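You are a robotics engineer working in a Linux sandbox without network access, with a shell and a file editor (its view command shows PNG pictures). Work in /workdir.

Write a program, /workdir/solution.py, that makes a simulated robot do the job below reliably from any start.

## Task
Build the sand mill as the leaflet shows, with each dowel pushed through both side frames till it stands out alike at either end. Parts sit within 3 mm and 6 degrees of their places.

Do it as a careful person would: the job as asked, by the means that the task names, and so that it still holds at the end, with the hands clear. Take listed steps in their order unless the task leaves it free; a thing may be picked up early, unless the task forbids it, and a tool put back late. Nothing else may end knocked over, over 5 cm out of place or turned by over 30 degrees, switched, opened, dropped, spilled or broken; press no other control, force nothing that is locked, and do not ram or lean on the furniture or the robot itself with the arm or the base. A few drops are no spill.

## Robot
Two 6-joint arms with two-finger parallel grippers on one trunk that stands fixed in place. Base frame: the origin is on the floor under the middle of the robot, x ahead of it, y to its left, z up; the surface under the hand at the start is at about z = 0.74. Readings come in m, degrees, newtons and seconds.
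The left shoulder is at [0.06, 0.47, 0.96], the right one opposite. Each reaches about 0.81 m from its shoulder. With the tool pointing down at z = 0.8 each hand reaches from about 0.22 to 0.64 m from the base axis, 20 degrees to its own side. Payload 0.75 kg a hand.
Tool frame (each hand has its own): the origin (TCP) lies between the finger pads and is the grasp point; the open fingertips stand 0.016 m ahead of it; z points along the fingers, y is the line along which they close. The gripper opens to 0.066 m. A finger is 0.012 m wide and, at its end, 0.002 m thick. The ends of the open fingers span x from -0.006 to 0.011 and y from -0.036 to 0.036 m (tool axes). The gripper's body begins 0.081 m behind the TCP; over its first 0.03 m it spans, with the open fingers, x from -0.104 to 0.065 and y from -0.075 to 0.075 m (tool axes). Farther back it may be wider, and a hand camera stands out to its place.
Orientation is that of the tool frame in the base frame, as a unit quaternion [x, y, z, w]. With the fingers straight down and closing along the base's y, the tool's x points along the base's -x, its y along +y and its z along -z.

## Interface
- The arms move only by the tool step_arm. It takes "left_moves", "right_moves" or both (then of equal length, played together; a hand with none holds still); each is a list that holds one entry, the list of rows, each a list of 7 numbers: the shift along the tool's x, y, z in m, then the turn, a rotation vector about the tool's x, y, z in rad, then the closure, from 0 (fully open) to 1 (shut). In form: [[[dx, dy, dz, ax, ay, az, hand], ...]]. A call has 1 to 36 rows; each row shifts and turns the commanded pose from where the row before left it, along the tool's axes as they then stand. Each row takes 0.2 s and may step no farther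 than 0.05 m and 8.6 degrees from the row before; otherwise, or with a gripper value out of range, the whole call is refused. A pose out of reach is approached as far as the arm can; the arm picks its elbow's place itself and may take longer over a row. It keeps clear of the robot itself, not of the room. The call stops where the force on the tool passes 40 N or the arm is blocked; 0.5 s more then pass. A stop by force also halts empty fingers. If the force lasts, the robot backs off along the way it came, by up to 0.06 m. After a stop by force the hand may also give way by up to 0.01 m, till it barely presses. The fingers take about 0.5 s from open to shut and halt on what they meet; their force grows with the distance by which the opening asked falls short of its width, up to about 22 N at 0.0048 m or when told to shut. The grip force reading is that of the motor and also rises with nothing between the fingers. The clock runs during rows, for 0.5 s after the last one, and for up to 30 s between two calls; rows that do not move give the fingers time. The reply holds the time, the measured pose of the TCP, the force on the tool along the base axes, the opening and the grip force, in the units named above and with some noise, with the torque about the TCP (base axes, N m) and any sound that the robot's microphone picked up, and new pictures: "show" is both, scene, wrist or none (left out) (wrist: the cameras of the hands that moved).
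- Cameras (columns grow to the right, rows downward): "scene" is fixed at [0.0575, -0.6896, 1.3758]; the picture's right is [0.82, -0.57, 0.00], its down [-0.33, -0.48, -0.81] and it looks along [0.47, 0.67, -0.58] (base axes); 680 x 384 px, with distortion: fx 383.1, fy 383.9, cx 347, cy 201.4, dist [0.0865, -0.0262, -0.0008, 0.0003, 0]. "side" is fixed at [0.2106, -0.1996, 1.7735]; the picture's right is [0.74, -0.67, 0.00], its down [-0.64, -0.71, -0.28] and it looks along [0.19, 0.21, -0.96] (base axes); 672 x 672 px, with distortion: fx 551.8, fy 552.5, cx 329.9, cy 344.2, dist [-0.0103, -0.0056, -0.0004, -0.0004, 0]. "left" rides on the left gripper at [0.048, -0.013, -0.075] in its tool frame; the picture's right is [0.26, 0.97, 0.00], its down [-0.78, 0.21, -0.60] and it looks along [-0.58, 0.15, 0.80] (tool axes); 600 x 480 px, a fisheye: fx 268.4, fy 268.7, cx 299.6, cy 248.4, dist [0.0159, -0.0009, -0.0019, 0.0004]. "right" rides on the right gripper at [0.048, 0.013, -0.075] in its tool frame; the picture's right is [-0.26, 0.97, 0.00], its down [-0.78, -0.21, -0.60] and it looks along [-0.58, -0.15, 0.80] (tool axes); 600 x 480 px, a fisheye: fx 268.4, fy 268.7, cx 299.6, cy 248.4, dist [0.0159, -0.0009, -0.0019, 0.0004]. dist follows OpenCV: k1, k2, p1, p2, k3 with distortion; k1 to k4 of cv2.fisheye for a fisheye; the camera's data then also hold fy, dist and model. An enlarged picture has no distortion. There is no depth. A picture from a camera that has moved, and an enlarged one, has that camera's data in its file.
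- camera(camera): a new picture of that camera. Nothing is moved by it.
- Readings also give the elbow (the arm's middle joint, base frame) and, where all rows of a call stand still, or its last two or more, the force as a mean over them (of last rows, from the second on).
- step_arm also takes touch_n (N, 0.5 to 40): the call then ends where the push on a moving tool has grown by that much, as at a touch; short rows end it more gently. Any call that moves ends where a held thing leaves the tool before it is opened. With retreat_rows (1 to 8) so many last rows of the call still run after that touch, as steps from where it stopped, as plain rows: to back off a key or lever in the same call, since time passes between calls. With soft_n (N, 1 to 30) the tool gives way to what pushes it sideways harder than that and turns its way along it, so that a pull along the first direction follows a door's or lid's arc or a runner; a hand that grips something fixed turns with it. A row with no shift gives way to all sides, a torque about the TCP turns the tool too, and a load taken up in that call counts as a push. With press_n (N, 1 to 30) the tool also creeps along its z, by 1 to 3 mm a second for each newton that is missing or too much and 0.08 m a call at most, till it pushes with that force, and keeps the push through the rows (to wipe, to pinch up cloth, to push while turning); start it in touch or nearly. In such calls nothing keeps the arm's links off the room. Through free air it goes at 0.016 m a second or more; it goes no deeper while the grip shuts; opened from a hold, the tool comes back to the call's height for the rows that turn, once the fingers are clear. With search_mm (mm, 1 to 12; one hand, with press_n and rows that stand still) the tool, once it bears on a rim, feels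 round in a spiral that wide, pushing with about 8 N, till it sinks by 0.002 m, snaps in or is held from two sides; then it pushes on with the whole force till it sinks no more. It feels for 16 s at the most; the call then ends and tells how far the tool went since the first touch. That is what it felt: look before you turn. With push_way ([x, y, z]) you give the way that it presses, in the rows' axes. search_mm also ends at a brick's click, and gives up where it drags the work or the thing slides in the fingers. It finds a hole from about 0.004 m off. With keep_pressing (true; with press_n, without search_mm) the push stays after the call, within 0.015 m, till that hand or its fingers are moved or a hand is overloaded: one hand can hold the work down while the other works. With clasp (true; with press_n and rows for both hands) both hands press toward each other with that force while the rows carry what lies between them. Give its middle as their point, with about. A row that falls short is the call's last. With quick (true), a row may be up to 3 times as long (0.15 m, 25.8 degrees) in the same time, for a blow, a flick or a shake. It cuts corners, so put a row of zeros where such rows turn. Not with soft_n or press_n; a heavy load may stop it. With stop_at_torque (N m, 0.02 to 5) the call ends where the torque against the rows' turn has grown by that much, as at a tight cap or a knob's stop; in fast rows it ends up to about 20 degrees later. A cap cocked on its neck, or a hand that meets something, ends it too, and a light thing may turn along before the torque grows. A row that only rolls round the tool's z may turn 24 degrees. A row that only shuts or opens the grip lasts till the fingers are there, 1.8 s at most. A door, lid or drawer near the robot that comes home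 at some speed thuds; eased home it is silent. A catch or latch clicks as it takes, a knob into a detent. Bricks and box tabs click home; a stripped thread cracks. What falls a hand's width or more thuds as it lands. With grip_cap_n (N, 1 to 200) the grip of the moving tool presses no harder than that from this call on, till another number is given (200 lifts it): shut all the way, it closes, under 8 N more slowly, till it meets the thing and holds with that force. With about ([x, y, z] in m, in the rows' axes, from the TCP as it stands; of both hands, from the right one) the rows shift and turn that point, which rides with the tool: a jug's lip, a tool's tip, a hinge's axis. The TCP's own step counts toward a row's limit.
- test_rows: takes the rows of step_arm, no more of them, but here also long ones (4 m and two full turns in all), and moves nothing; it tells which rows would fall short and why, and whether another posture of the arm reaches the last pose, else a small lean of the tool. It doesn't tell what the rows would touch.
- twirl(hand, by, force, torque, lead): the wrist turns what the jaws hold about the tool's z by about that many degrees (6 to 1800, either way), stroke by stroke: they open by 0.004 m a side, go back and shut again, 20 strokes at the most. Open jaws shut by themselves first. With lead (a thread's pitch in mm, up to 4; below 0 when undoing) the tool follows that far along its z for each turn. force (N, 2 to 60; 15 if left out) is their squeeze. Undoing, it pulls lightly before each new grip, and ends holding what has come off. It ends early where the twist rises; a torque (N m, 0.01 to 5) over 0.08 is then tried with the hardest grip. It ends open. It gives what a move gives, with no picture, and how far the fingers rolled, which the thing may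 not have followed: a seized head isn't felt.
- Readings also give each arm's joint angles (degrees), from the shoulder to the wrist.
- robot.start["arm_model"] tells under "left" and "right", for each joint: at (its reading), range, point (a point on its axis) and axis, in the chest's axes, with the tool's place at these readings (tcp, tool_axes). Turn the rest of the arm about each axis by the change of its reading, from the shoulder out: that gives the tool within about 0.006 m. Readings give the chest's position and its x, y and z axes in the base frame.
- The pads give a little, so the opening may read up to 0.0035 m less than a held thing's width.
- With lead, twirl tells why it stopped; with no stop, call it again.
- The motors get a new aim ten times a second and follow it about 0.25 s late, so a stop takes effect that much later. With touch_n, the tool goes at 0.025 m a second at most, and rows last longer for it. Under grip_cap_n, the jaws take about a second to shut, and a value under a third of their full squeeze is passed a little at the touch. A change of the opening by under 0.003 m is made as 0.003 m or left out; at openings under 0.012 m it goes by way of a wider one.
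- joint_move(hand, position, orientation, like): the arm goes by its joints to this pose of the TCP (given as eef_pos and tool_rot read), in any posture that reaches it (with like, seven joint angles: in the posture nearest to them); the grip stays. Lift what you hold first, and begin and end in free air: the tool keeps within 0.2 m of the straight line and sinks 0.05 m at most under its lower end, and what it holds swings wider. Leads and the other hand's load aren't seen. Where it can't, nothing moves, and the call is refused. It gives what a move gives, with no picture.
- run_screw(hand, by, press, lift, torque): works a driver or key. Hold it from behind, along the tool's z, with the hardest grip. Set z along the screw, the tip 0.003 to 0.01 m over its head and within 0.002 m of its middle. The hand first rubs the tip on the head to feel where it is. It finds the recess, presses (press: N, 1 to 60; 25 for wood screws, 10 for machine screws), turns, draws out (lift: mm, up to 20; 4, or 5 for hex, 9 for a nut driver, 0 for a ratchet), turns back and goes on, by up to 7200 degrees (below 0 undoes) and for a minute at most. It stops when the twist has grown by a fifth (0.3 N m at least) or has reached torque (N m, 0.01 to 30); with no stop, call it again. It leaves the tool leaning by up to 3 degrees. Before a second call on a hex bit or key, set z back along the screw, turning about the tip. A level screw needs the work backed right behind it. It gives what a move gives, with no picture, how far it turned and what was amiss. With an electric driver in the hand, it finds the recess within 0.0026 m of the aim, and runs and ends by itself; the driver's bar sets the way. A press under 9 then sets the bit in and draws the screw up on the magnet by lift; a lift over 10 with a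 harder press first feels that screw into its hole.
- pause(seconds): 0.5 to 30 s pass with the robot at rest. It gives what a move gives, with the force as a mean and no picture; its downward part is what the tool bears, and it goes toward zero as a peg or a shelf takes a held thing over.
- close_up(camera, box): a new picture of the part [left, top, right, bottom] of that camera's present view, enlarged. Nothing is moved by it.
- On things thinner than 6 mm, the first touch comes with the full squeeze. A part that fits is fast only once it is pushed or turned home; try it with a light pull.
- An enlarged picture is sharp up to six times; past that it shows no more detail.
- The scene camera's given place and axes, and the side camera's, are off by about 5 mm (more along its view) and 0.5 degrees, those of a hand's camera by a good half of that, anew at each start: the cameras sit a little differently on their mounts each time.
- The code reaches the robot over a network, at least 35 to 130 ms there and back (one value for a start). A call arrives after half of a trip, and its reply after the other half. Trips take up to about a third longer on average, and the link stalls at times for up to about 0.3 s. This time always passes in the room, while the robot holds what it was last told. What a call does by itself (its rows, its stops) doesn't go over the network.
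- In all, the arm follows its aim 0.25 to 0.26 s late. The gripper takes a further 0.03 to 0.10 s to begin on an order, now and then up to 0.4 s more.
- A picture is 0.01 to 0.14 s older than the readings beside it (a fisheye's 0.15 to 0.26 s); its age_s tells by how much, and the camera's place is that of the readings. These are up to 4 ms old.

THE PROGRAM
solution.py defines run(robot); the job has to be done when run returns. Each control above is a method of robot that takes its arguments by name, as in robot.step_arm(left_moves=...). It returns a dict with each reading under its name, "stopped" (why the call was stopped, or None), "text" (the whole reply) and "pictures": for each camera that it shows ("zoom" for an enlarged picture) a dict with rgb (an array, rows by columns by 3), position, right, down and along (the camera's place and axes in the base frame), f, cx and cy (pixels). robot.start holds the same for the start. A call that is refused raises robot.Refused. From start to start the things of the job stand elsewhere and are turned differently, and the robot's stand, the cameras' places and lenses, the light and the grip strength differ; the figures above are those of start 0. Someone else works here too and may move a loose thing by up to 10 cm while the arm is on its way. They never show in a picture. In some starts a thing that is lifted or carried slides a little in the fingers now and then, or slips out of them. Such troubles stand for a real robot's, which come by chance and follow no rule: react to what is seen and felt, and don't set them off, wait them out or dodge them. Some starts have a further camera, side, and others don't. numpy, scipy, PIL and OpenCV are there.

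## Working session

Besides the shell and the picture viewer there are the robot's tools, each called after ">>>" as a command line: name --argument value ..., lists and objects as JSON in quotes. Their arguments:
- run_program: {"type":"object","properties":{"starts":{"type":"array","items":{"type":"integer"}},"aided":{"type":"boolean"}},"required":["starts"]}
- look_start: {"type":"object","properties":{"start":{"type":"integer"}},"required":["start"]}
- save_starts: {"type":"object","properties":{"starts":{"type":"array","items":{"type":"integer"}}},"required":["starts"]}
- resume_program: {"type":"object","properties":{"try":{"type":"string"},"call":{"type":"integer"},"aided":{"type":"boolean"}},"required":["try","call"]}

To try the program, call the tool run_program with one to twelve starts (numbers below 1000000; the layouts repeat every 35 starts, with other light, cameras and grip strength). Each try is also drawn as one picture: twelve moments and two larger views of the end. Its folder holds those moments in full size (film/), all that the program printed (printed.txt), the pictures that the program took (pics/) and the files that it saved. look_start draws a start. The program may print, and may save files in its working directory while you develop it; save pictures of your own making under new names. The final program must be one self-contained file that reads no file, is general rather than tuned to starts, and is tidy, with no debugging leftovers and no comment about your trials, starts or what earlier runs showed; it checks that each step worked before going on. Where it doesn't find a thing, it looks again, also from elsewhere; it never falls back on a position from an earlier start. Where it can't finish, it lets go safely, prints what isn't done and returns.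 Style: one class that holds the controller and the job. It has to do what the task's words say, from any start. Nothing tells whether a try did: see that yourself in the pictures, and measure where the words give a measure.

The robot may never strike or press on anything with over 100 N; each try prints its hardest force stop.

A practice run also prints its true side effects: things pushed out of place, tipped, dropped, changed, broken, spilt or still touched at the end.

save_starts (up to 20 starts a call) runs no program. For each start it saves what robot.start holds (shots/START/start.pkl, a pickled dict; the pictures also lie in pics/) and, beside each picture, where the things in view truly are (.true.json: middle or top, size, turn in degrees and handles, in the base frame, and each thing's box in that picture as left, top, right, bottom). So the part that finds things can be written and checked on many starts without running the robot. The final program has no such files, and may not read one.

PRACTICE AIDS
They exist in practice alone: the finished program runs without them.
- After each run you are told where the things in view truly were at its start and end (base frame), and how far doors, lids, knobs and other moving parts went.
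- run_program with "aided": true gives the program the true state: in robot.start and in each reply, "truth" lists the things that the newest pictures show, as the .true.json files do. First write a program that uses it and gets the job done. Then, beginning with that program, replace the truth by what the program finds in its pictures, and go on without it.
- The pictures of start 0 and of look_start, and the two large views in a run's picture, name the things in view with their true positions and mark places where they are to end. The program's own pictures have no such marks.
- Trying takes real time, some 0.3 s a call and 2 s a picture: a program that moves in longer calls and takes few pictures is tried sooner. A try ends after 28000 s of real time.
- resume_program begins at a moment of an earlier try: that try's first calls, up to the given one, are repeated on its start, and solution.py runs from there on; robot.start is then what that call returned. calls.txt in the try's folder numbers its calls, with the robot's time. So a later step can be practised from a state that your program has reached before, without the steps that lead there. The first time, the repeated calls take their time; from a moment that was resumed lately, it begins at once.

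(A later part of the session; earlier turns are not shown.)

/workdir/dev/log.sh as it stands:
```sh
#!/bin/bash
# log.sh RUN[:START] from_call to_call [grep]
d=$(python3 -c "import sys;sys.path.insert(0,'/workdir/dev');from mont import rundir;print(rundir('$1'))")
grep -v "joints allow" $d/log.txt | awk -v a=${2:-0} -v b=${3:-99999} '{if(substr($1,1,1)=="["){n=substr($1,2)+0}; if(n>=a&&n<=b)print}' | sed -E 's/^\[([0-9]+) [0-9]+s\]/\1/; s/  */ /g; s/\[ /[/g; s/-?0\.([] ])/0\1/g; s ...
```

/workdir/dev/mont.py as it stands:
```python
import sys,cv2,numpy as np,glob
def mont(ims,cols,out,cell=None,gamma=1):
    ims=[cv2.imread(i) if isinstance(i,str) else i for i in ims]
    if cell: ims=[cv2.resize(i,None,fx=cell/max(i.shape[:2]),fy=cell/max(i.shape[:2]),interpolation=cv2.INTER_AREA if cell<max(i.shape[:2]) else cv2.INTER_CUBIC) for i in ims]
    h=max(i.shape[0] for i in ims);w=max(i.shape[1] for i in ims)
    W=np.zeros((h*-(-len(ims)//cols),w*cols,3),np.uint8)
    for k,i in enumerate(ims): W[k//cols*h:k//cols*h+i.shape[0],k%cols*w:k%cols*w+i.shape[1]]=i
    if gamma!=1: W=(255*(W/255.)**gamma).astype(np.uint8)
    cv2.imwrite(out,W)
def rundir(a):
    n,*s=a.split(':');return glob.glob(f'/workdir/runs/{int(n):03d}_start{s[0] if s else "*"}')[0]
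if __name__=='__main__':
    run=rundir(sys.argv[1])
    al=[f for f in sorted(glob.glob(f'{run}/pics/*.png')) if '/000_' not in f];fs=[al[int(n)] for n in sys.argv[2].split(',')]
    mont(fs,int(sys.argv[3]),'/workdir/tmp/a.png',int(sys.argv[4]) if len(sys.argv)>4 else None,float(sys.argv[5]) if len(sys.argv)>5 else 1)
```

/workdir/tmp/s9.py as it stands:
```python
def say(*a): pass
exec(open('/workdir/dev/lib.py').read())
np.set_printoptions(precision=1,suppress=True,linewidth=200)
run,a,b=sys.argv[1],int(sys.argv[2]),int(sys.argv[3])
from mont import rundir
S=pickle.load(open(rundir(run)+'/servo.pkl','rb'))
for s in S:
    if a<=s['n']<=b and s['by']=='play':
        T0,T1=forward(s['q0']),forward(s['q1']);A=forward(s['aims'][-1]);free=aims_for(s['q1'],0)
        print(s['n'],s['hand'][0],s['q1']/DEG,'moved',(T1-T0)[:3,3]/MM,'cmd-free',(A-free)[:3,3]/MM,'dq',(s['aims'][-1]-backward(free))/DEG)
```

```bash
cd /workdir && grep TEXT runs/054_start69/log.txt | awk -F'[][ ]' '$2>990 && $2<1110' | cut -c1-260 | head -8; echo; grep TEXT runs/054_start77/log.txt | awk -F'[][ ]' '$2>530 && $2<666' | cut -c1-260 | head -8; python3 tmp/s9.py 054:77 520 666 | cut -c1-140;  W=130 dev/log.sh 054:77 505 575 "FED|ENTERED|centred" | cut -c1-120
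```

```text
520 r [ 44.9  23.  124.  108.2  39.1  40.2] moved [ 1.2  1.8 -1.1] cmd-free [-1.4  3.   1. ] dq [ 0.3  0.2 -0.4 -0.3  0.3  1.1]
523 r [ 45.1  22.8 123.5 107.   38.6  41.8] moved [0.9 1.6 1.5] cmd-free [-1.   3.2 -0. ] dq [ 0.2  0.5 -0.5  0.1  0.6  0.6]
526 r [ 44.9  23.3 122.8 106.2  39.   42.3] moved [ 1.2  1.4 -1. ] cmd-free [-0.7  3.3  1.1] dq [ 0.3  0.2 -0.4  0.2  0.2  0.7]
529 r [ 45.   23.6 122.2 105.4  38.7  43. ] moved [ 1.4  1.8 -0.2] cmd-free [-1.2  2.9  1.2] dq [ 0.2  0.2 -0.3  0.5  0.5  0.5]
532 r [ 45.3  23.5 122.2 106.3  38.3  42.6] moved [0.1 1.6 0.6] cmd-free [-0.2  3.2  0.5] dq [ 0.   0.5 -0.8 -0.8  0.7  1.3]
535 r [ 45.2  23.9 121.4 104.9  38.5  43.8] moved [ 1.1  1.6 -0.1] cmd-free [-0.5  3.1  0.5] dq [ 0.2  0.4 -0.4  0.5  0.4  0.3]
538 r [ 45.3  24.  121.1 104.7  38.4  44.1] moved [ 0.2  1.2 -0.1] cmd-free [-0.2  3.6  0.5] dq [ 0.2  0.5 -0.6  0.3  0.5  0.4]
541 r [ 45.6  24.1 120.9 105.2  37.9  43.5] moved [ 0.7  1.7 -0.4] cmd-free [-0.1  3.   0.8] dq [-0.   0.5 -0.6 -0.2  0.9  1.1]
544 r [ 45.6  24.3 120.7 105.4  38.1  43.8] moved [0.  1.4 0.4] cmd-free [0.1 3.3 0.4] dq [ 0.   0.5 -0.7 -0.3  0.7  1. ]
547 r [ 45.7  24.5 120.2 104.8  38.1  44.1] moved [ 0.8  1.4 -0.6] cmd-free [-0.2  3.3  0.9] dq [ 0.2  0.4 -0.5  0.4  0.5  0.7]
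550 r [ 45.9  24.7 120.  105.2  37.9  44. ] moved [0.2 1.7 0. ] cmd-free [-0.1  3.   0.5] dq [ 0.   0.5 -0.6 -0.2  0.6  1. ]
553 r [ 46.   24.8 119.7 104.8  37.7  44.3] moved [ 0.5  1.  -0.3] cmd-free [-0.3  3.7  0.8] dq [ 0.1  0.5 -0.7 -0.   0.8  0.9]
556 r [ 46.2  24.9 119.6 105.3  37.6  44.2] moved [-0.5  1.6  0.2] cmd-free [0.4 3.1 0.5] dq [-0.   0.5 -0.7 -0.3  0.7  1.1]
559 r [ 46.2  25.1 119.2 104.7  37.6  44.8] moved [0.4 1.3 0. ] cmd-free [-0.1  3.4  0.5] dq [ 0.1  0.5 -0.5  0.4  0.6  0.6]
562 r [ 46.3  25.4 119.  105.4  37.9  44.2] moved [ 0.3  1.9 -0.3] cmd-free [-0.1  2.8  0.7] dq [ 0.2  0.3 -0.6 -0.5  0.2  1.4]
565 r [ 46.5  25.5 118.5 104.8  37.6  45. ] moved [0.5 1.6 0.3] cmd-free [-0.5  3.2  0.4] dq [ 0.2  0.4 -0.5  0.1  0.3  0.9]
568 r [ 46.8  25.6 118.2 104.6  37.1  45.5] moved [-0.4  1.9 -0.2] cmd-free [0.2 2.8 0.7] dq [-0.   0.4 -0.5  0.2  0.7  0.6]
571 r [ 46.9  25.7 118.  105.   37.1  45.1] moved [ 0.5  1.3 -0. ] cmd-free [-0.3  3.4  0.7] dq [ 0.1  0.5 -0.7 -0.1  0.7  1.1]
574 r [ 47.1  25.9 117.8 105.1  37.1  45.3] moved [-0.7  1.7  0.2] cmd-free [0.6 3.  0.4] dq [-0.   0.5 -0.7 -0.3  0.6  1.1]
577 r [ 47.3  25.9 117.6 105.2  36.7  45.4] moved [ 0.1  1.3 -0.4] cmd-free [0.3 3.3 0.8] dq [-0.1  0.6 -0.8 -0.4  0.9  1.2]
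580 r [ 47.5  26.  117.4 105.3  36.6  45.7] moved [0.1 1.4 0.4] cmd-free [0.2 3.3 0.2] dq [-0.   0.6 -0.8 -0.4  0.8  1. ]
583 r [ 47.5  26.1 116.9 104.2  36.6  47. ] moved [0.  1.6 0.4] cmd-free [ 0.3  3.1 -0.1] dq [ 0.   0.6 -0.5  0.7  0.8 -0.2]
586 r [ 47.7  26.5 116.7 105.1  36.7  45.9] moved [ 0.4  2.  -0.8] cmd-free [0.  2.7 0.5] dq [ 0.   0.4 -0.6 -0.3  0.5  1.2]
589 r [ 47.9  26.5 116.5 105.   36.4  46.2] moved [-0.3  1.3  0.5] cmd-free [ 0.4  3.4 -0.2] dq [ 0.   0.6 -0.8 -0.2  0.6  1. ]
592 r [ 48.1  26.7 116.3 105.5  36.2  45.9] moved [-0.1  1.7 -0.5] cmd-free [0.4 3.  0.5] dq [-0.1  0.5 -0.8 -0.5  0.7  1.2]
595 r [ 48.2  26.8 116.  105.5  36.3  45.9] moved [-0.1  1.5  0.6] cmd-free [ 0.3  3.2 -0.3] dq [ 0.1  0.6 -0.8 -0.3  0.4  1.3]
598 r [ 48.4  26.9 115.6 105.   35.9  46.9] moved [0.5 1.8 0.4] cmd-free [-0.2  2.9 -0.5] dq [ 0.1  0.6 -0.6  0.1  0.6  0.5]
601 r [ 48.5  27.1 115.3 104.9  36.1  47. ] moved [-0.2  1.2 -0.4] cmd-free [ 0.6  2.6 -0.1] dq [-0.   0.5 -0.7 -0.3  0.4  1. ]
618 r [ 49.2  27.3 115.1 107.   34.4  46.4] moved [ 1.2  3.4 -1.6] cmd-free [-1.1  1.4 -2.7] dq [-0.1  0.7 -0.6 -1.1  0.8  0.9]
621 r [ 49.1  27.9 114.  105.7  34.8  47.4] moved [ 1.9  2.8 -0.7] cmd-free [-1.1  1.8 -2.7] dq [-0.1  0.8 -0.7 -0.9  0.8  0.7]
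624 r [ 48.5  28.8 112.2 102.   35.7  49.8] moved [ 2.8  2.6 -0.9] cmd-free [-1.8  1.9 -2. ] dq [ 0.   0.6 -0.3  0.1  0.8 -0.2]
627 r [ 47.7  30.1 110.9 101.   38.1  49.5] moved [ 2.6  2.3 -0.8] cmd-free [-1.6  2.1 -2.4] dq [ 0.2  0.6 -0.3  0.2  0.4 -0.3]
630 r [ 46.9  30.3 110.7  99.4  39.9  49.4] moved [-0.8 -2.7  0.2] cmd-free [ 2.2 -0.8 -3.1] dq [-0.4  0.6 -0.5 -0.7  0.4  0.4]
633 r [ 47.7  30.5 108.3  93.4  38.4  55.6] moved [0.2 6.  0.8] cmd-free [ 1.1 -1.7 -3.5] dq [-0.4  0.5 -0.2 -0.5  0.6 -0.1]
636 r [ 47.5  31.1 107.2  92.3  38.6  56.2] moved [ 3.2  1.9 -0.9] cmd-free [-1.9  2.6 -2.3] dq [ 0.3  0.6 -0.5 -0.3  0.2  0.3]
639 r [ 47.1  31.8 105.6  90.2  39.5  57.7] moved [ 3.   2.4 -0.1] cmd-free [-2.6  1.9 -2.8] dq [ 0.2  0.6 -0.4 -0.2  0.4 -0.2]
642 r [ 46.2  32.1 104.7  86.8  41.8  58.8] moved [ 0.2 -3.4  1.2] cmd-free [ 1.4 -0.3 -3.6] dq [-0.2  0.7 -0.4 -0.1  0.3 -0.1]
645 r [ 46.9  32.1 103.6  84.2  40.3  62.1] moved [ 0.5  3.5 -0.8] cmd-free [-0.4  0.7 -3.9] dq [-0.1  0.8 -0.5 -0.2  0.6  0. ]
648 r [ 46.9  32.7 102.5  83.   40.4  63.1] moved [ 2.3  2.2 -1.1] cmd-free [-2.   2.1 -2.8] dq [ 0.2  0.7 -0.5  0.   0.6  0.1]
651 r [ 46.6  33.3 101.3  82.   41.2  63.7] moved [ 2.5  1.9 -0.2] cmd-free [-2.5  2.3 -2.7] dq [ 0.2  0.7 -0.6 -0.2  0.7  0.3]
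654 r [ 45.9  33.6 100.8  80.5  43.1  63.6] moved [ 0.1 -2.7  0.9] cmd-free [ 1.5 -1.  -3.6] dq [-0.4  0.7 -0.4 -0.1  0.6  0.1]
657 r [ 46.6  33.7 100.5  80.   41.4  65.3] moved [ 0.6  2.6 -3. ] cmd-free [-1.1  1.5 -2.3] dq [ 0.1  0.5 -0.3  0.1  0.3  0.1]
660 r [46.7 34.1 99.8 78.7 41.3 66. ] moved [ 1.1  1.  -1.7] cmd-free [-1.4  3.1 -0.8] dq [ 0.1  0.7 -0.8  0.   0.9  0.4]
663 r [46.5 34.7 99.1 78.6 42.  66. ] moved [ 1.1  1.1 -1. ] cmd-free [-1.9  2.9 -0.1] dq [ 0.3  0.4 -0.6 -0.3  0.4  0.9]
507 FED 0 left 36.0 [1.6 -55.1 0.5 1.5 1.4] [1.9 -1. 2.1] [0.2 0 ] [310.5 34.6 0 ]
510 FED 0 left 34.4 [2. -53.5 0.3 2.1 2.3] [2.5 -0.3 2.1] [0.4 0.1] [311.4 34.8 0.1]
513 FED 0 left 33.1 [1.8 -52.2 0.1 2.3 2.3] [2.4 0.3 2.2] [0.3 0 ] [312.6 35.1 0.2]
516 FED 1 left 31.7 [1.6 -52.1 -0.6 2.7 2.7] [0.9 -0.6 2.3] [-0.1 1.2] [314.7 35.7 0.4]
519 FED 0 left 30.2 [1.7 -50.8 -0.3 2.3 2.8] [0.9 -0.5 2.2] [-0.3 1. ] [315.9 36. 0.5]
522 FED 1 left 29.6 [2. -50.4 -0.8 2.7 3.7] [0.6 -0.2 2.1] [-0.1 1.5] [316.8 36.3 0.5]
525 FED 0 left 28.6 [1.4 -49.5 -0.6 2.3 2.7] [0.4 0 2. ] [0.2 1.9] [317.9 36.2 0.7]
528 FED 1 left 27.7 [1.5 -48.5 -0.9 2.4 3.4] [0 -0.1 2.1] [0.6 2.1] [318.7 36. 0.8]
531 FED 0 left 27.0 [1.6 -47.7 -0.7 2.2 3.7] [0.1 -0.2 1.9] [1. 2.4] [319.7 36. 0.8]
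534 FED 1 left 26.5 [1.2 -47. -0.8 2.2 2.9] [0 -0.2 1.8] [1.5 2.7] [320.4 35.9 0.8]
537 FED 2 left 25.8 [1.4 -46. -0.4 1.9 3.1] [0.3 -0.1 1.8] [2. 2.8] [320.9 35.9 0.9]
540 FED 0 left 25.0 [1. -45.1 -0.9 1.9 3. ] [-0.5 0 1.6] [2. 2.7] [321.7 36.2 0.9]
543 FED 1 left 23.8 [1.3 -43.8 -0.7 1.9 3.4] [-0.1 0 1.3] [2.1 2.7] [321.9 36.2 1. ]
546 FED 0 left 23.1 [0.9 -43. -0.9 1.9 3. ] [-0.5 0.1 1.3] [2.2 2.7] [322.5 36.4 0.9]
549 FED 1 left 22.4 [1.1 -42.1 -0.8 1.8 3.3] [-0.6 0.1 1.3] [2.6 2.8] [322.9 36.2 1. ]
552 FED 2 left 22.1 [1.1 -41.5 -0.6 2. 3.2] [-0.1 0.2 1.4] [3. 2.9] [323.2 36.5 1. ]
555 FED 0 left 21.3 [1.1 -40.8 -0.6 1.6 3.6] [-0.4 0.3 1.4] [3. 2.9] [323.4 36.3 1. ]
558 FED 1 left 20.8 [0.9 -40.2 -0.6 1.9 3.2] [-0.5 0.4 1.4] [2.9 2.7] [323.4 36.5 1. ]
561 FED 2 left 20.5 [0.9 -39.8 -0.5 1.7 2.9] [-0.5 0.3 1.5] [3. 2.8] [323.6 36.5 1. ]
564 FED 0 left 20.0 [1. -39.1 -0.5 1.9 3.2] [-0.2 0.4 1.4] [3.2 2.8] [323.6 36.6 1. ]
567 FED 1 left 19.6 [1. -38.8 -0.3 1.4 3. ] [-0.3 0.3 1.4] [3.2 2.9] [323.9 36.8 1. ]
570 FED 2 left 18.7 [0.9 -37.9 -0.5 1.8 2.9] [-0.5 0.3 1.4] [3. 2.7] [323.9 36.9 1. ]
573 FED 0 left 18.1 [1. -37.5 -0.3 1.9 3. ] [-0.4 0.2 1.5] [3. 2.9] [324. 36.7 1. ]
```

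```bash
cd /workdir && wc -l src/*.py
```

```text
    94 src/a_head.py
   222 src/b_shapes.py
   280 src/c_vision.py
   147 src/c_vision2.py
   186 src/d_arm.py
    98 src/d_holds.py
   252 src/e_core.py
   119 src/f_sight.py
   174 src/f_sight2.py
   172 src/g_plan.py
   226 src/h_handle.py
   100 src/h_site.py
   547 src/i_job.py
   149 src/k_run.py
  2766 total
```

```bash
cd /workdir && cat src/a_head.py src/e_core.py
```

```text
"""Builds the sand mill with two arms and their hand cameras.

Pictures are matched against models of the parts. One Kalman filter keeps the poses of all parts
together with the errors of both arms, so that each picture also calibrates the arm that took it.
"""
from contextlib import suppress
from functools import partial
from itertools import product

import cv2
import numpy as np
from scipy.sparse.csgraph import dijkstra
from scipy.spatial import ConvexHull
from scipy.spatial.transform import Rotation

cv2.setNumThreads(1)
MM = 1e-3
DEG = np.pi / 180
X, Y, Z = np.eye(3)
TABLE_TOP = 0.74


# ---------------------------------------------------------------- rigid motions
# Poses are 4 x 4 matrices; most of these functions also take stacks of them.

def spin(axis, angle):
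    """The turn about axis 0, 1 or 2."""
    turn = np.zeros(np.shape(angle) + (3, 3))
    a, b = (axis + 1) % 3, (axis + 2) % 3
    turn[..., axis, axis] = 1
    turn[..., a, a] = turn[..., b, b] = np.cos(angle)
    turn[..., b, a] = np.sin(angle)
    turn[..., a, b] = -turn[..., b, a]
    return turn


def pose(place=(0, 0, 0), turn=np.eye(3)):
    T = np.zeros(np.broadcast_shapes(np.shape(place)[:-1], turn.shape[:-2]) + (4, 4))
    T[..., :3, :3], T[..., :3, 3], T[..., 3, 3] = turn, place, 1
    return T


def shift(x=0, y=0, z=0):
    """A pure shift, given in millimetres."""
    return pose(np.stack(np.broadcast_arrays(x, y, z), -1) * MM)


def about(axis, degrees):
    return pose(turn=spin(axis, np.asarray(degrees) * DEG))


def inv(T):
    back = np.swapaxes(T[..., :3, :3], -1, -2)
    return pose(-(back @ T[..., :3, 3:])[..., 0], back)


def apply(T, points):
    moved = np.asarray(points) @ np.swapaxes(T[..., :3, :3], -1, -2)
    return moved + (T[..., :3, 3] if np.ndim(points) == 1 else T[..., None, :3, 3])


def exp(step):
    """The pose of a six-vector of shift and rotation vector."""
    return pose(step[..., :3], Rotation.from_rotvec(step[..., 3:]).as_matrix())


def log(T):
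    return np.concatenate([T[..., :3, 3], Rotation.from_matrix(T[..., :3, :3]).as_rotvec()], -1)


def adjoint(T):
    """Maps a small motion given in T's own axes to the axes that T is given in."""
    A = np.zeros((6, 6))
    A[:3, :3] = A[3:, 3:] = T[:3, :3]
    A[:3, 3:] = np.cross(T[:3, 3], T[:3, :3].T).T
    return A


def norm(v):
    return np.sqrt(np.einsum("...i,...i", v, v))


def unit(v):
    return v / np.maximum(norm(v), 1e-12)[..., None]


def nearest(turns, T):
    """The one of these turns that is most like the pose's."""
    return turns[np.einsum("kij,ij->k", turns[:, :3, :3], T[:3, :3]).argmax()]


def spread(mm, degrees):
    """A six-by-six covariance from deviations of place and turn (one value or three each)."""
    return np.diag(np.r_[np.broadcast_to(mm, 3) * MM, np.broadcast_to(degrees, 3) * DEG] ** 2)


# ---------------------------------------------------------------- the controller and the job

MODEL_ERROR = spread(0.15, 0.12)
CLEARANCE, LIFT = 22 * MM, 30 * MM
# Ever bolder searches for a route: waypoints, loss of room at an end, its gain with distance, clearance, risk to a load.
ROUTE_ROUNDS = ((70, 2 * MM, 0.15, CLEARANCE, 4), (140, 2 * MM, 0.08, 18 * MM, 5), (220, 3 * MM, 0.03, 14 * MM, 30))
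EVIDENCE = 0.6


class Setback(Exception):
    """A step didn't go as planned. The message may be followed by the name of a part that has to be looked for."""


class Failure(Exception):
    """The job can't be finished."""


class SandMill:
    def __init__(self, robot):
        self.robot = robot
        self.dice = np.random.default_rng(0)
        self.parent, self.local, self.block, self.kind = {}, {}, {}, {}
        self.cover = np.zeros((0, 0))
        self.q, self.opening, self.offsets = {}, {}, {}
        self.aim, self.closure, self.resting = {}, {}, {}
        self.adrift, self.firm = {*HANDS}, set()
        self.shoulder, self.table_tone, self.lens = {}, {}, {}
        self.hold, self.gripped, self.lost = {}, {}, set()
        self.frames, self.dowels, self.fitted = [], [], {}
        self.site, self.holder, self.first_side, self.reserved = None, None, 1, []
        self.table, self.unknown = ConvexHull(GROUND.reshape(-1, 3)[:, :2]).equations, 190
        start = robot.start
        for hand in HANDS:
            picture = start["pictures"][hand]
            axes = Rotation.from_matrix(np.array([picture[k] for k in ("right", "down", "along")]).T).as_matrix()
            shoulder = np.add(start["chest position"], start["arm_model"][hand]["point"][1])
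            self.shoulder[hand], self.offsets[hand], self.lens[hand] = shoulder, np.zeros(6), picture
            self.add(hand + " stand", None, pose(shoulder), spread(4, 0.4))
            self.add(hand + " arm", hand + " stand", np.eye(4), np.diag(([0.5, 0.5, 0.5, 2, 1.5, 2] * np.array(DEG)) ** 2))
            self.add(hand, hand + " arm", np.eye(4), spread(0.35, 0.1))
            self.q[hand] = self.posture(start, hand)
            mount = inv(pose(shoulder) @ forward(self.q[hand])) @ pose(picture["position"], axes)
            self.add(hand + " camera", hand, mount, spread((2.5, 2.5, 3.5), 0.35))
            self.aim[hand], self.closure[hand], self.resting[hand] = aims_for(self.q[hand], 0), 0.0, self.q[hand]
        self.take(start)

    # ------------------------------------------------------------ what is known
    # Stands, arms, hands, cameras and parts form a tree of poses. Each has six numbers in the filter:
    # a small motion in its own axes or, for an arm, the errors of its six joints.

    def add(self, name, parent, T, doubt, kind=None):
        if name not in self.block:
            self.block[name] = slice(len(self.cover), len(self.cover) + 6)
            self.cover = np.pad(self.cover, (0, 6))
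        block = self.block[name]
        self.cover[block], self.cover[:, block] = 0, 0
        self.cover[block, block] = doubt
        self.parent[name], self.local[name] = parent, T
        if kind:
            self.kind[name] = kind

    def place(self, name):
        return np.eye(4) if name is None else self.place(self.parent[name]) @ self.local[name]

    def rates(self, name, seen_from=None):
        """How the pose of one thing, seen from another, changes with the numbers in the filter."""
        if name is None:
            return np.zeros((6, len(self.cover)))
        rates = adjoint(inv(self.local[name])) @ self.rates(self.parent[name])
        rates[:, self.block[name]] = jacobian(self.q[name[:-4]]) if name.endswith(" arm") else np.eye(6)
        if seen_from:
            rates -= adjoint(inv(self.place(name)) @ self.place(seen_from)) @ self.rates(seen_from)
        return rates

    def doubt(self, name, seen_from=None):
        rates = self.rates(name, seen_from)
        return rates @ self.cover @ rates.T

    def loosen(self, name, doubt):
        self.cover[self.block[name], self.block[name]] += doubt

    def learn(self, rates, matrix, vector):
        """Takes in a measurement, given as an information matrix and vector."""
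        across = self.cover @ rates.T
        gain = across @ np.linalg.inv(np.eye(len(rates)) + matrix @ rates @ across)
        self.cover = self.cover - gain @ matrix @ across.T
        self.cover = (self.cover + self.cover.T) / 2
        change = gain @ vector
        for name, block in self.block.items():
            if name.endswith(" arm"):
                self.offsets[name[:-4]] += change[block]
                self.local[name] = forward(self.q[name[:-4]] + self.offsets[name[:-4]])
            else:
                self.local[name] = self.local[name] @ exp(change[block])

    def assume(self, rates, changes, deviation):
        """Takes in something that has to be so: numbers that have these rates are to change by that much."""
        self.learn(rates, np.eye(len(rates)) / deviation ** 2, np.asarray(changes) / deviation ** 2)

    def attach(self, name, parent):
        """From now on the part moves with that parent."""
        change = np.eye(len(self.cover))
        change[self.block[name]] = self.rates(name, parent)
        self.local[name], self.parent[name] = inv(self.place(parent)) @ self.place(name), parent
        self.cover = change @ self.cover @ change.T

    def turn_round(self, name):
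        """Names the axes of a part that is the same both ways round the other way."""
        change = np.eye(len(self.cover))
        change[self.block[name], self.block[name]] = adjoint(about(2, 180))
        self.local[name], self.cover = self.local[name] @ about(2, 180), change @ self.cover @ change.T

    def held(self, hand):
        return next((name for name in self.kind if self.parent[name] == hand), None)

    def carried_by(self, name, carrier):
        return name is not None and (name == carrier or self.carried_by(self.parent[name], carrier))

    def posture(self, reply, hand):
        """The joint angles, made finer with the reading of the tool's pose."""
        q = np.delete(reply[hand + "_joint angles"], 2) * JOINT_SIGNS[hand] * DEG
        read = pose(reply[hand + "_eef_pos"] - self.shoulder[hand],
                    Rotation.from_quat(reply[hand + "_tool_rot"]).as_matrix())
        rates = jacobian(q)
        weighted = rates.T @ np.linalg.inv(spread(0.1, 0.04))
        return q + np.linalg.solve(weighted @ rates + np.eye(6) / (0.035 * DEG) ** 2,
                                   weighted @ log(inv(forward(q)) @ read))

    def take(self, reply):
        """Takes in the readings. What is left of an arm's error fades as the arm moves on."""
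        self.reply = reply
        for hand in HANDS:
            q, block = self.posture(reply, hand), self.block[hand]
            keep = np.exp(-np.abs(q - self.q[hand]).sum() / 0.8)
            self.cover[block] *= keep
            self.cover[:, block] *= keep
            self.loosen(hand, (1 - keep ** 2) * spread(0.35, 0.1) + spread(0.05, 0.015))
            self.local[hand] = exp(keep * log(self.local[hand]))
            self.local[hand + " arm"] = forward(q + self.offsets[hand])
            self.q[hand], self.opening[hand] = q, reply[hand + "_opening"] / MM

    def joints(self, hand, T):
        """The joint readings at which the tool truly has that pose."""
        return backward(inv(self.place(hand + " stand")) @ T @ inv(self.local[hand])) - self.offsets[hand]

    def tool(self, hand, q):
        return self.place(hand + " stand") @ forward(q + self.offsets[hand]) @ self.local[hand]

    # ------------------------------------------------------------ moving the arms

    def anchor(self, hand):
        """Sets the commanded pose anew where it isn't known well, at the place where the arm is.
        The robot refuses that while its arms are close together; then it has to wait."""
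        aim = aims_for(self.q[hand], 0)
        with suppress(self.robot.Refused):
            self.take(self.robot.joint_move(hand=hand, position=(aim[:3, 3] + self.shoulder[hand]).tolist(),
                                            orientation=Rotation.from_matrix(aim[:3, :3]).as_quat().tolist()))
            self.aim[hand], self.resting[hand] = aim, self.q[hand]
            self.adrift.discard(hand)

    def send(self, aims):
        """Plays poses for one or both hands. An arm that has none is asked to stay where it is;
        if it creeps away from there, its commanded pose must lie farther that way."""
        count = max(len(poses) for poses in aims.values())
        moves, ends, self.firm = {}, {}, self.firm - {*aims}
        for hand in (hand for hand in HANDS if hand not in self.firm):
            if hand not in aims and self.resting[hand] is not None:
                creep = log(inv(forward(self.resting[hand])) @ forward(self.q[hand]))
                if hand in self.adrift or norm(creep[:3]) < 0.7 * MM:
                    continue
                self.aim[hand] = self.aim[hand] @ exp(creep * 1.5 * MM / norm(creep[:3]))
                say('   creep',hand,creep[:3]/MM)
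            if hand in self.adrift:
                self.anchor(hand)
            poses = aims[hand] if hand in aims else aims_for(self.q[hand][None], 0)
            poses = np.concatenate([self.aim[hand][None], poses, np.repeat(poses[-1:], count - len(poses), 0)])
            moves[hand + "_moves"] = [np.c_[log(inv(poses[:-1]) @ poses[1:]), [self.closure[hand]] * count].tolist()]
            ends[hand], self.resting[hand] = poses[-1], None if hand in aims else self.q[hand]
        self.take(self.robot.step_arm(**moves))
        self.aim.update(ends)
        if self.reply["stopped"]:
            self.aim.update({hand: aims_for(self.q[hand], 0) for hand in ends})
            self.adrift, self.resting, self.firm = {*HANDS}, dict(self.q), set()
            raise Setback(f"the arm {self.reply['stopped']}")

    def follow(self, hand, path, speed=1.0, free=True, stay=False, retry=True):
        """Runs from the present posture along a path of postures, starting and ending softly, if need be ready to stay there.
        Where the tool comes to rest in free air tells how far off the commanded pose is."""
        path = np.vstack([self.q[hand], path])
        lengths = pace(path, speed)
        if lengths[-1] > 30:
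            path = resample(path, lengths, np.linspace(0, lengths[-1], 81))
            self.follow(hand, path[1:41], speed, free)
            return self.follow(hand, path[41:], speed, free)
        ramp = 1 + int(np.ceil(min(2.5, np.sqrt(lengths[-1]))))
        rate = np.convolve(np.ones(int(np.ceil(lengths[-1] + 1e-6))), np.ones(ramp))
        rows = resample(path, lengths, np.r_[0, np.cumsum(rate)] / rate.sum() * lengths[-1])
        way = np.clip(np.diff(rows, axis=0) * (rate.sum() / rate)[:, None] / (0.08 * DEG), -1, 1)
        aims = aims_for(rows[1:], way)[[*range(len(way)), *[-1] * (3 if stay else 1)]]
        self.send({hand: np.concatenate([aims, aims_for(rows[-1:], 0)]) if stay else aims})
        self.resting[hand] = self.q[hand] if stay else None
        miss = log(inv(forward(path[-1])) @ forward(self.q[hand]))
        if free and (norm(miss[:3]) > 8 * MM or norm(miss[3:]) > 3 * DEG):
            self.adrift.add(hand)
            say('   short',hand,miss[:3]/MM,self.q[hand]/DEG)
            if not retry or norm(miss[:3]) > 25 * MM:
                raise Setback(f"the {hand} arm fell short")
            return self.follow(hand, path[-1:], 0.3, free, stay, False)
        if free:
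            limit = np.repeat([2 * MM, 0.4 * DEG], 3)
            self.aim[hand] = self.aim[hand] @ exp((0.3 if lengths[-1] > 3 else 0.12) * np.clip(miss, -limit, limit))

    def line(self, hand, T, speed=1.0, free=True, stay=False):
        path = self.joints(hand, straight(self.place(hand), T, 12))
        if not np.isfinite(path).all() or np.abs(np.diff(path, axis=0)).max() > 25 * DEG:
            raise Setback("a straight move leads out of reach")
        self.follow(hand, path[1:], speed, free, stay)

    def trim(self, hand, T, mm=1.2, speed=0.3):
        """A short move through free air, repeated while the tool comes to rest farther off than that."""
        for _ in range(4):
            if norm((self.place(hand) - T)[:3, 3]) > mm * MM or norm(log(inv(T) @ self.place(hand))[3:]) > mm * DEG:
                self.line(hand, T, speed)

    def set_opening(self, hand, opening, rows=2):
        """Stands still with the fingers that many millimetres apart (None: as they are)."""
        if opening is not None:
            self.closure[hand] = float(np.clip(1 - opening / FULL_OPENING, 0, 1))
        self.send({hand: np.repeat(aims_for(self.q[hand][None], 0), rows, 0)})
        self.resting[hand] = self.q[hand]

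    def stand_firm(self, hand, T):
        """Leaves a hand commanded to that pose, so that it resists a push instead of settling where it is pushed to."""
        self.send({hand: aims_for(self.joints(hand, T)[None], 0)})
        self.firm.add(hand)

    def play(self, hand, tools):
        """Runs a hand through a few poses that lie close together, one a row."""
        q = np.vstack([self.q[hand], self.joints(hand, tools)])
        if not np.abs(np.diff(q, axis=0)).max() < 15 * DEG:
            raise Setback("a small move leads out of reach")
        self.send({hand: aims_for(q[1:], np.clip(np.diff(q, axis=0) / (0.05 * DEG), -1, 1))[[*range(len(tools)), -1]]})

    def press(self, hand, force):
        """Leans on what the tool touches with that force (base axes), and eases off again."""
        q = self.q[hand]
        lean = COMPLIANCE * (jacobian(q)[:3].T @ (force @ self.place(hand)[:3, :3]))
        share = np.array([0.2, 0.4, 0.6, 0.8, 1, 1, 1])[:, None]
        self.send({hand: aims_for(q + share * lean, np.clip(lean / (0.3 * DEG), -1, 1))})
        self.set_opening(hand, None)
```

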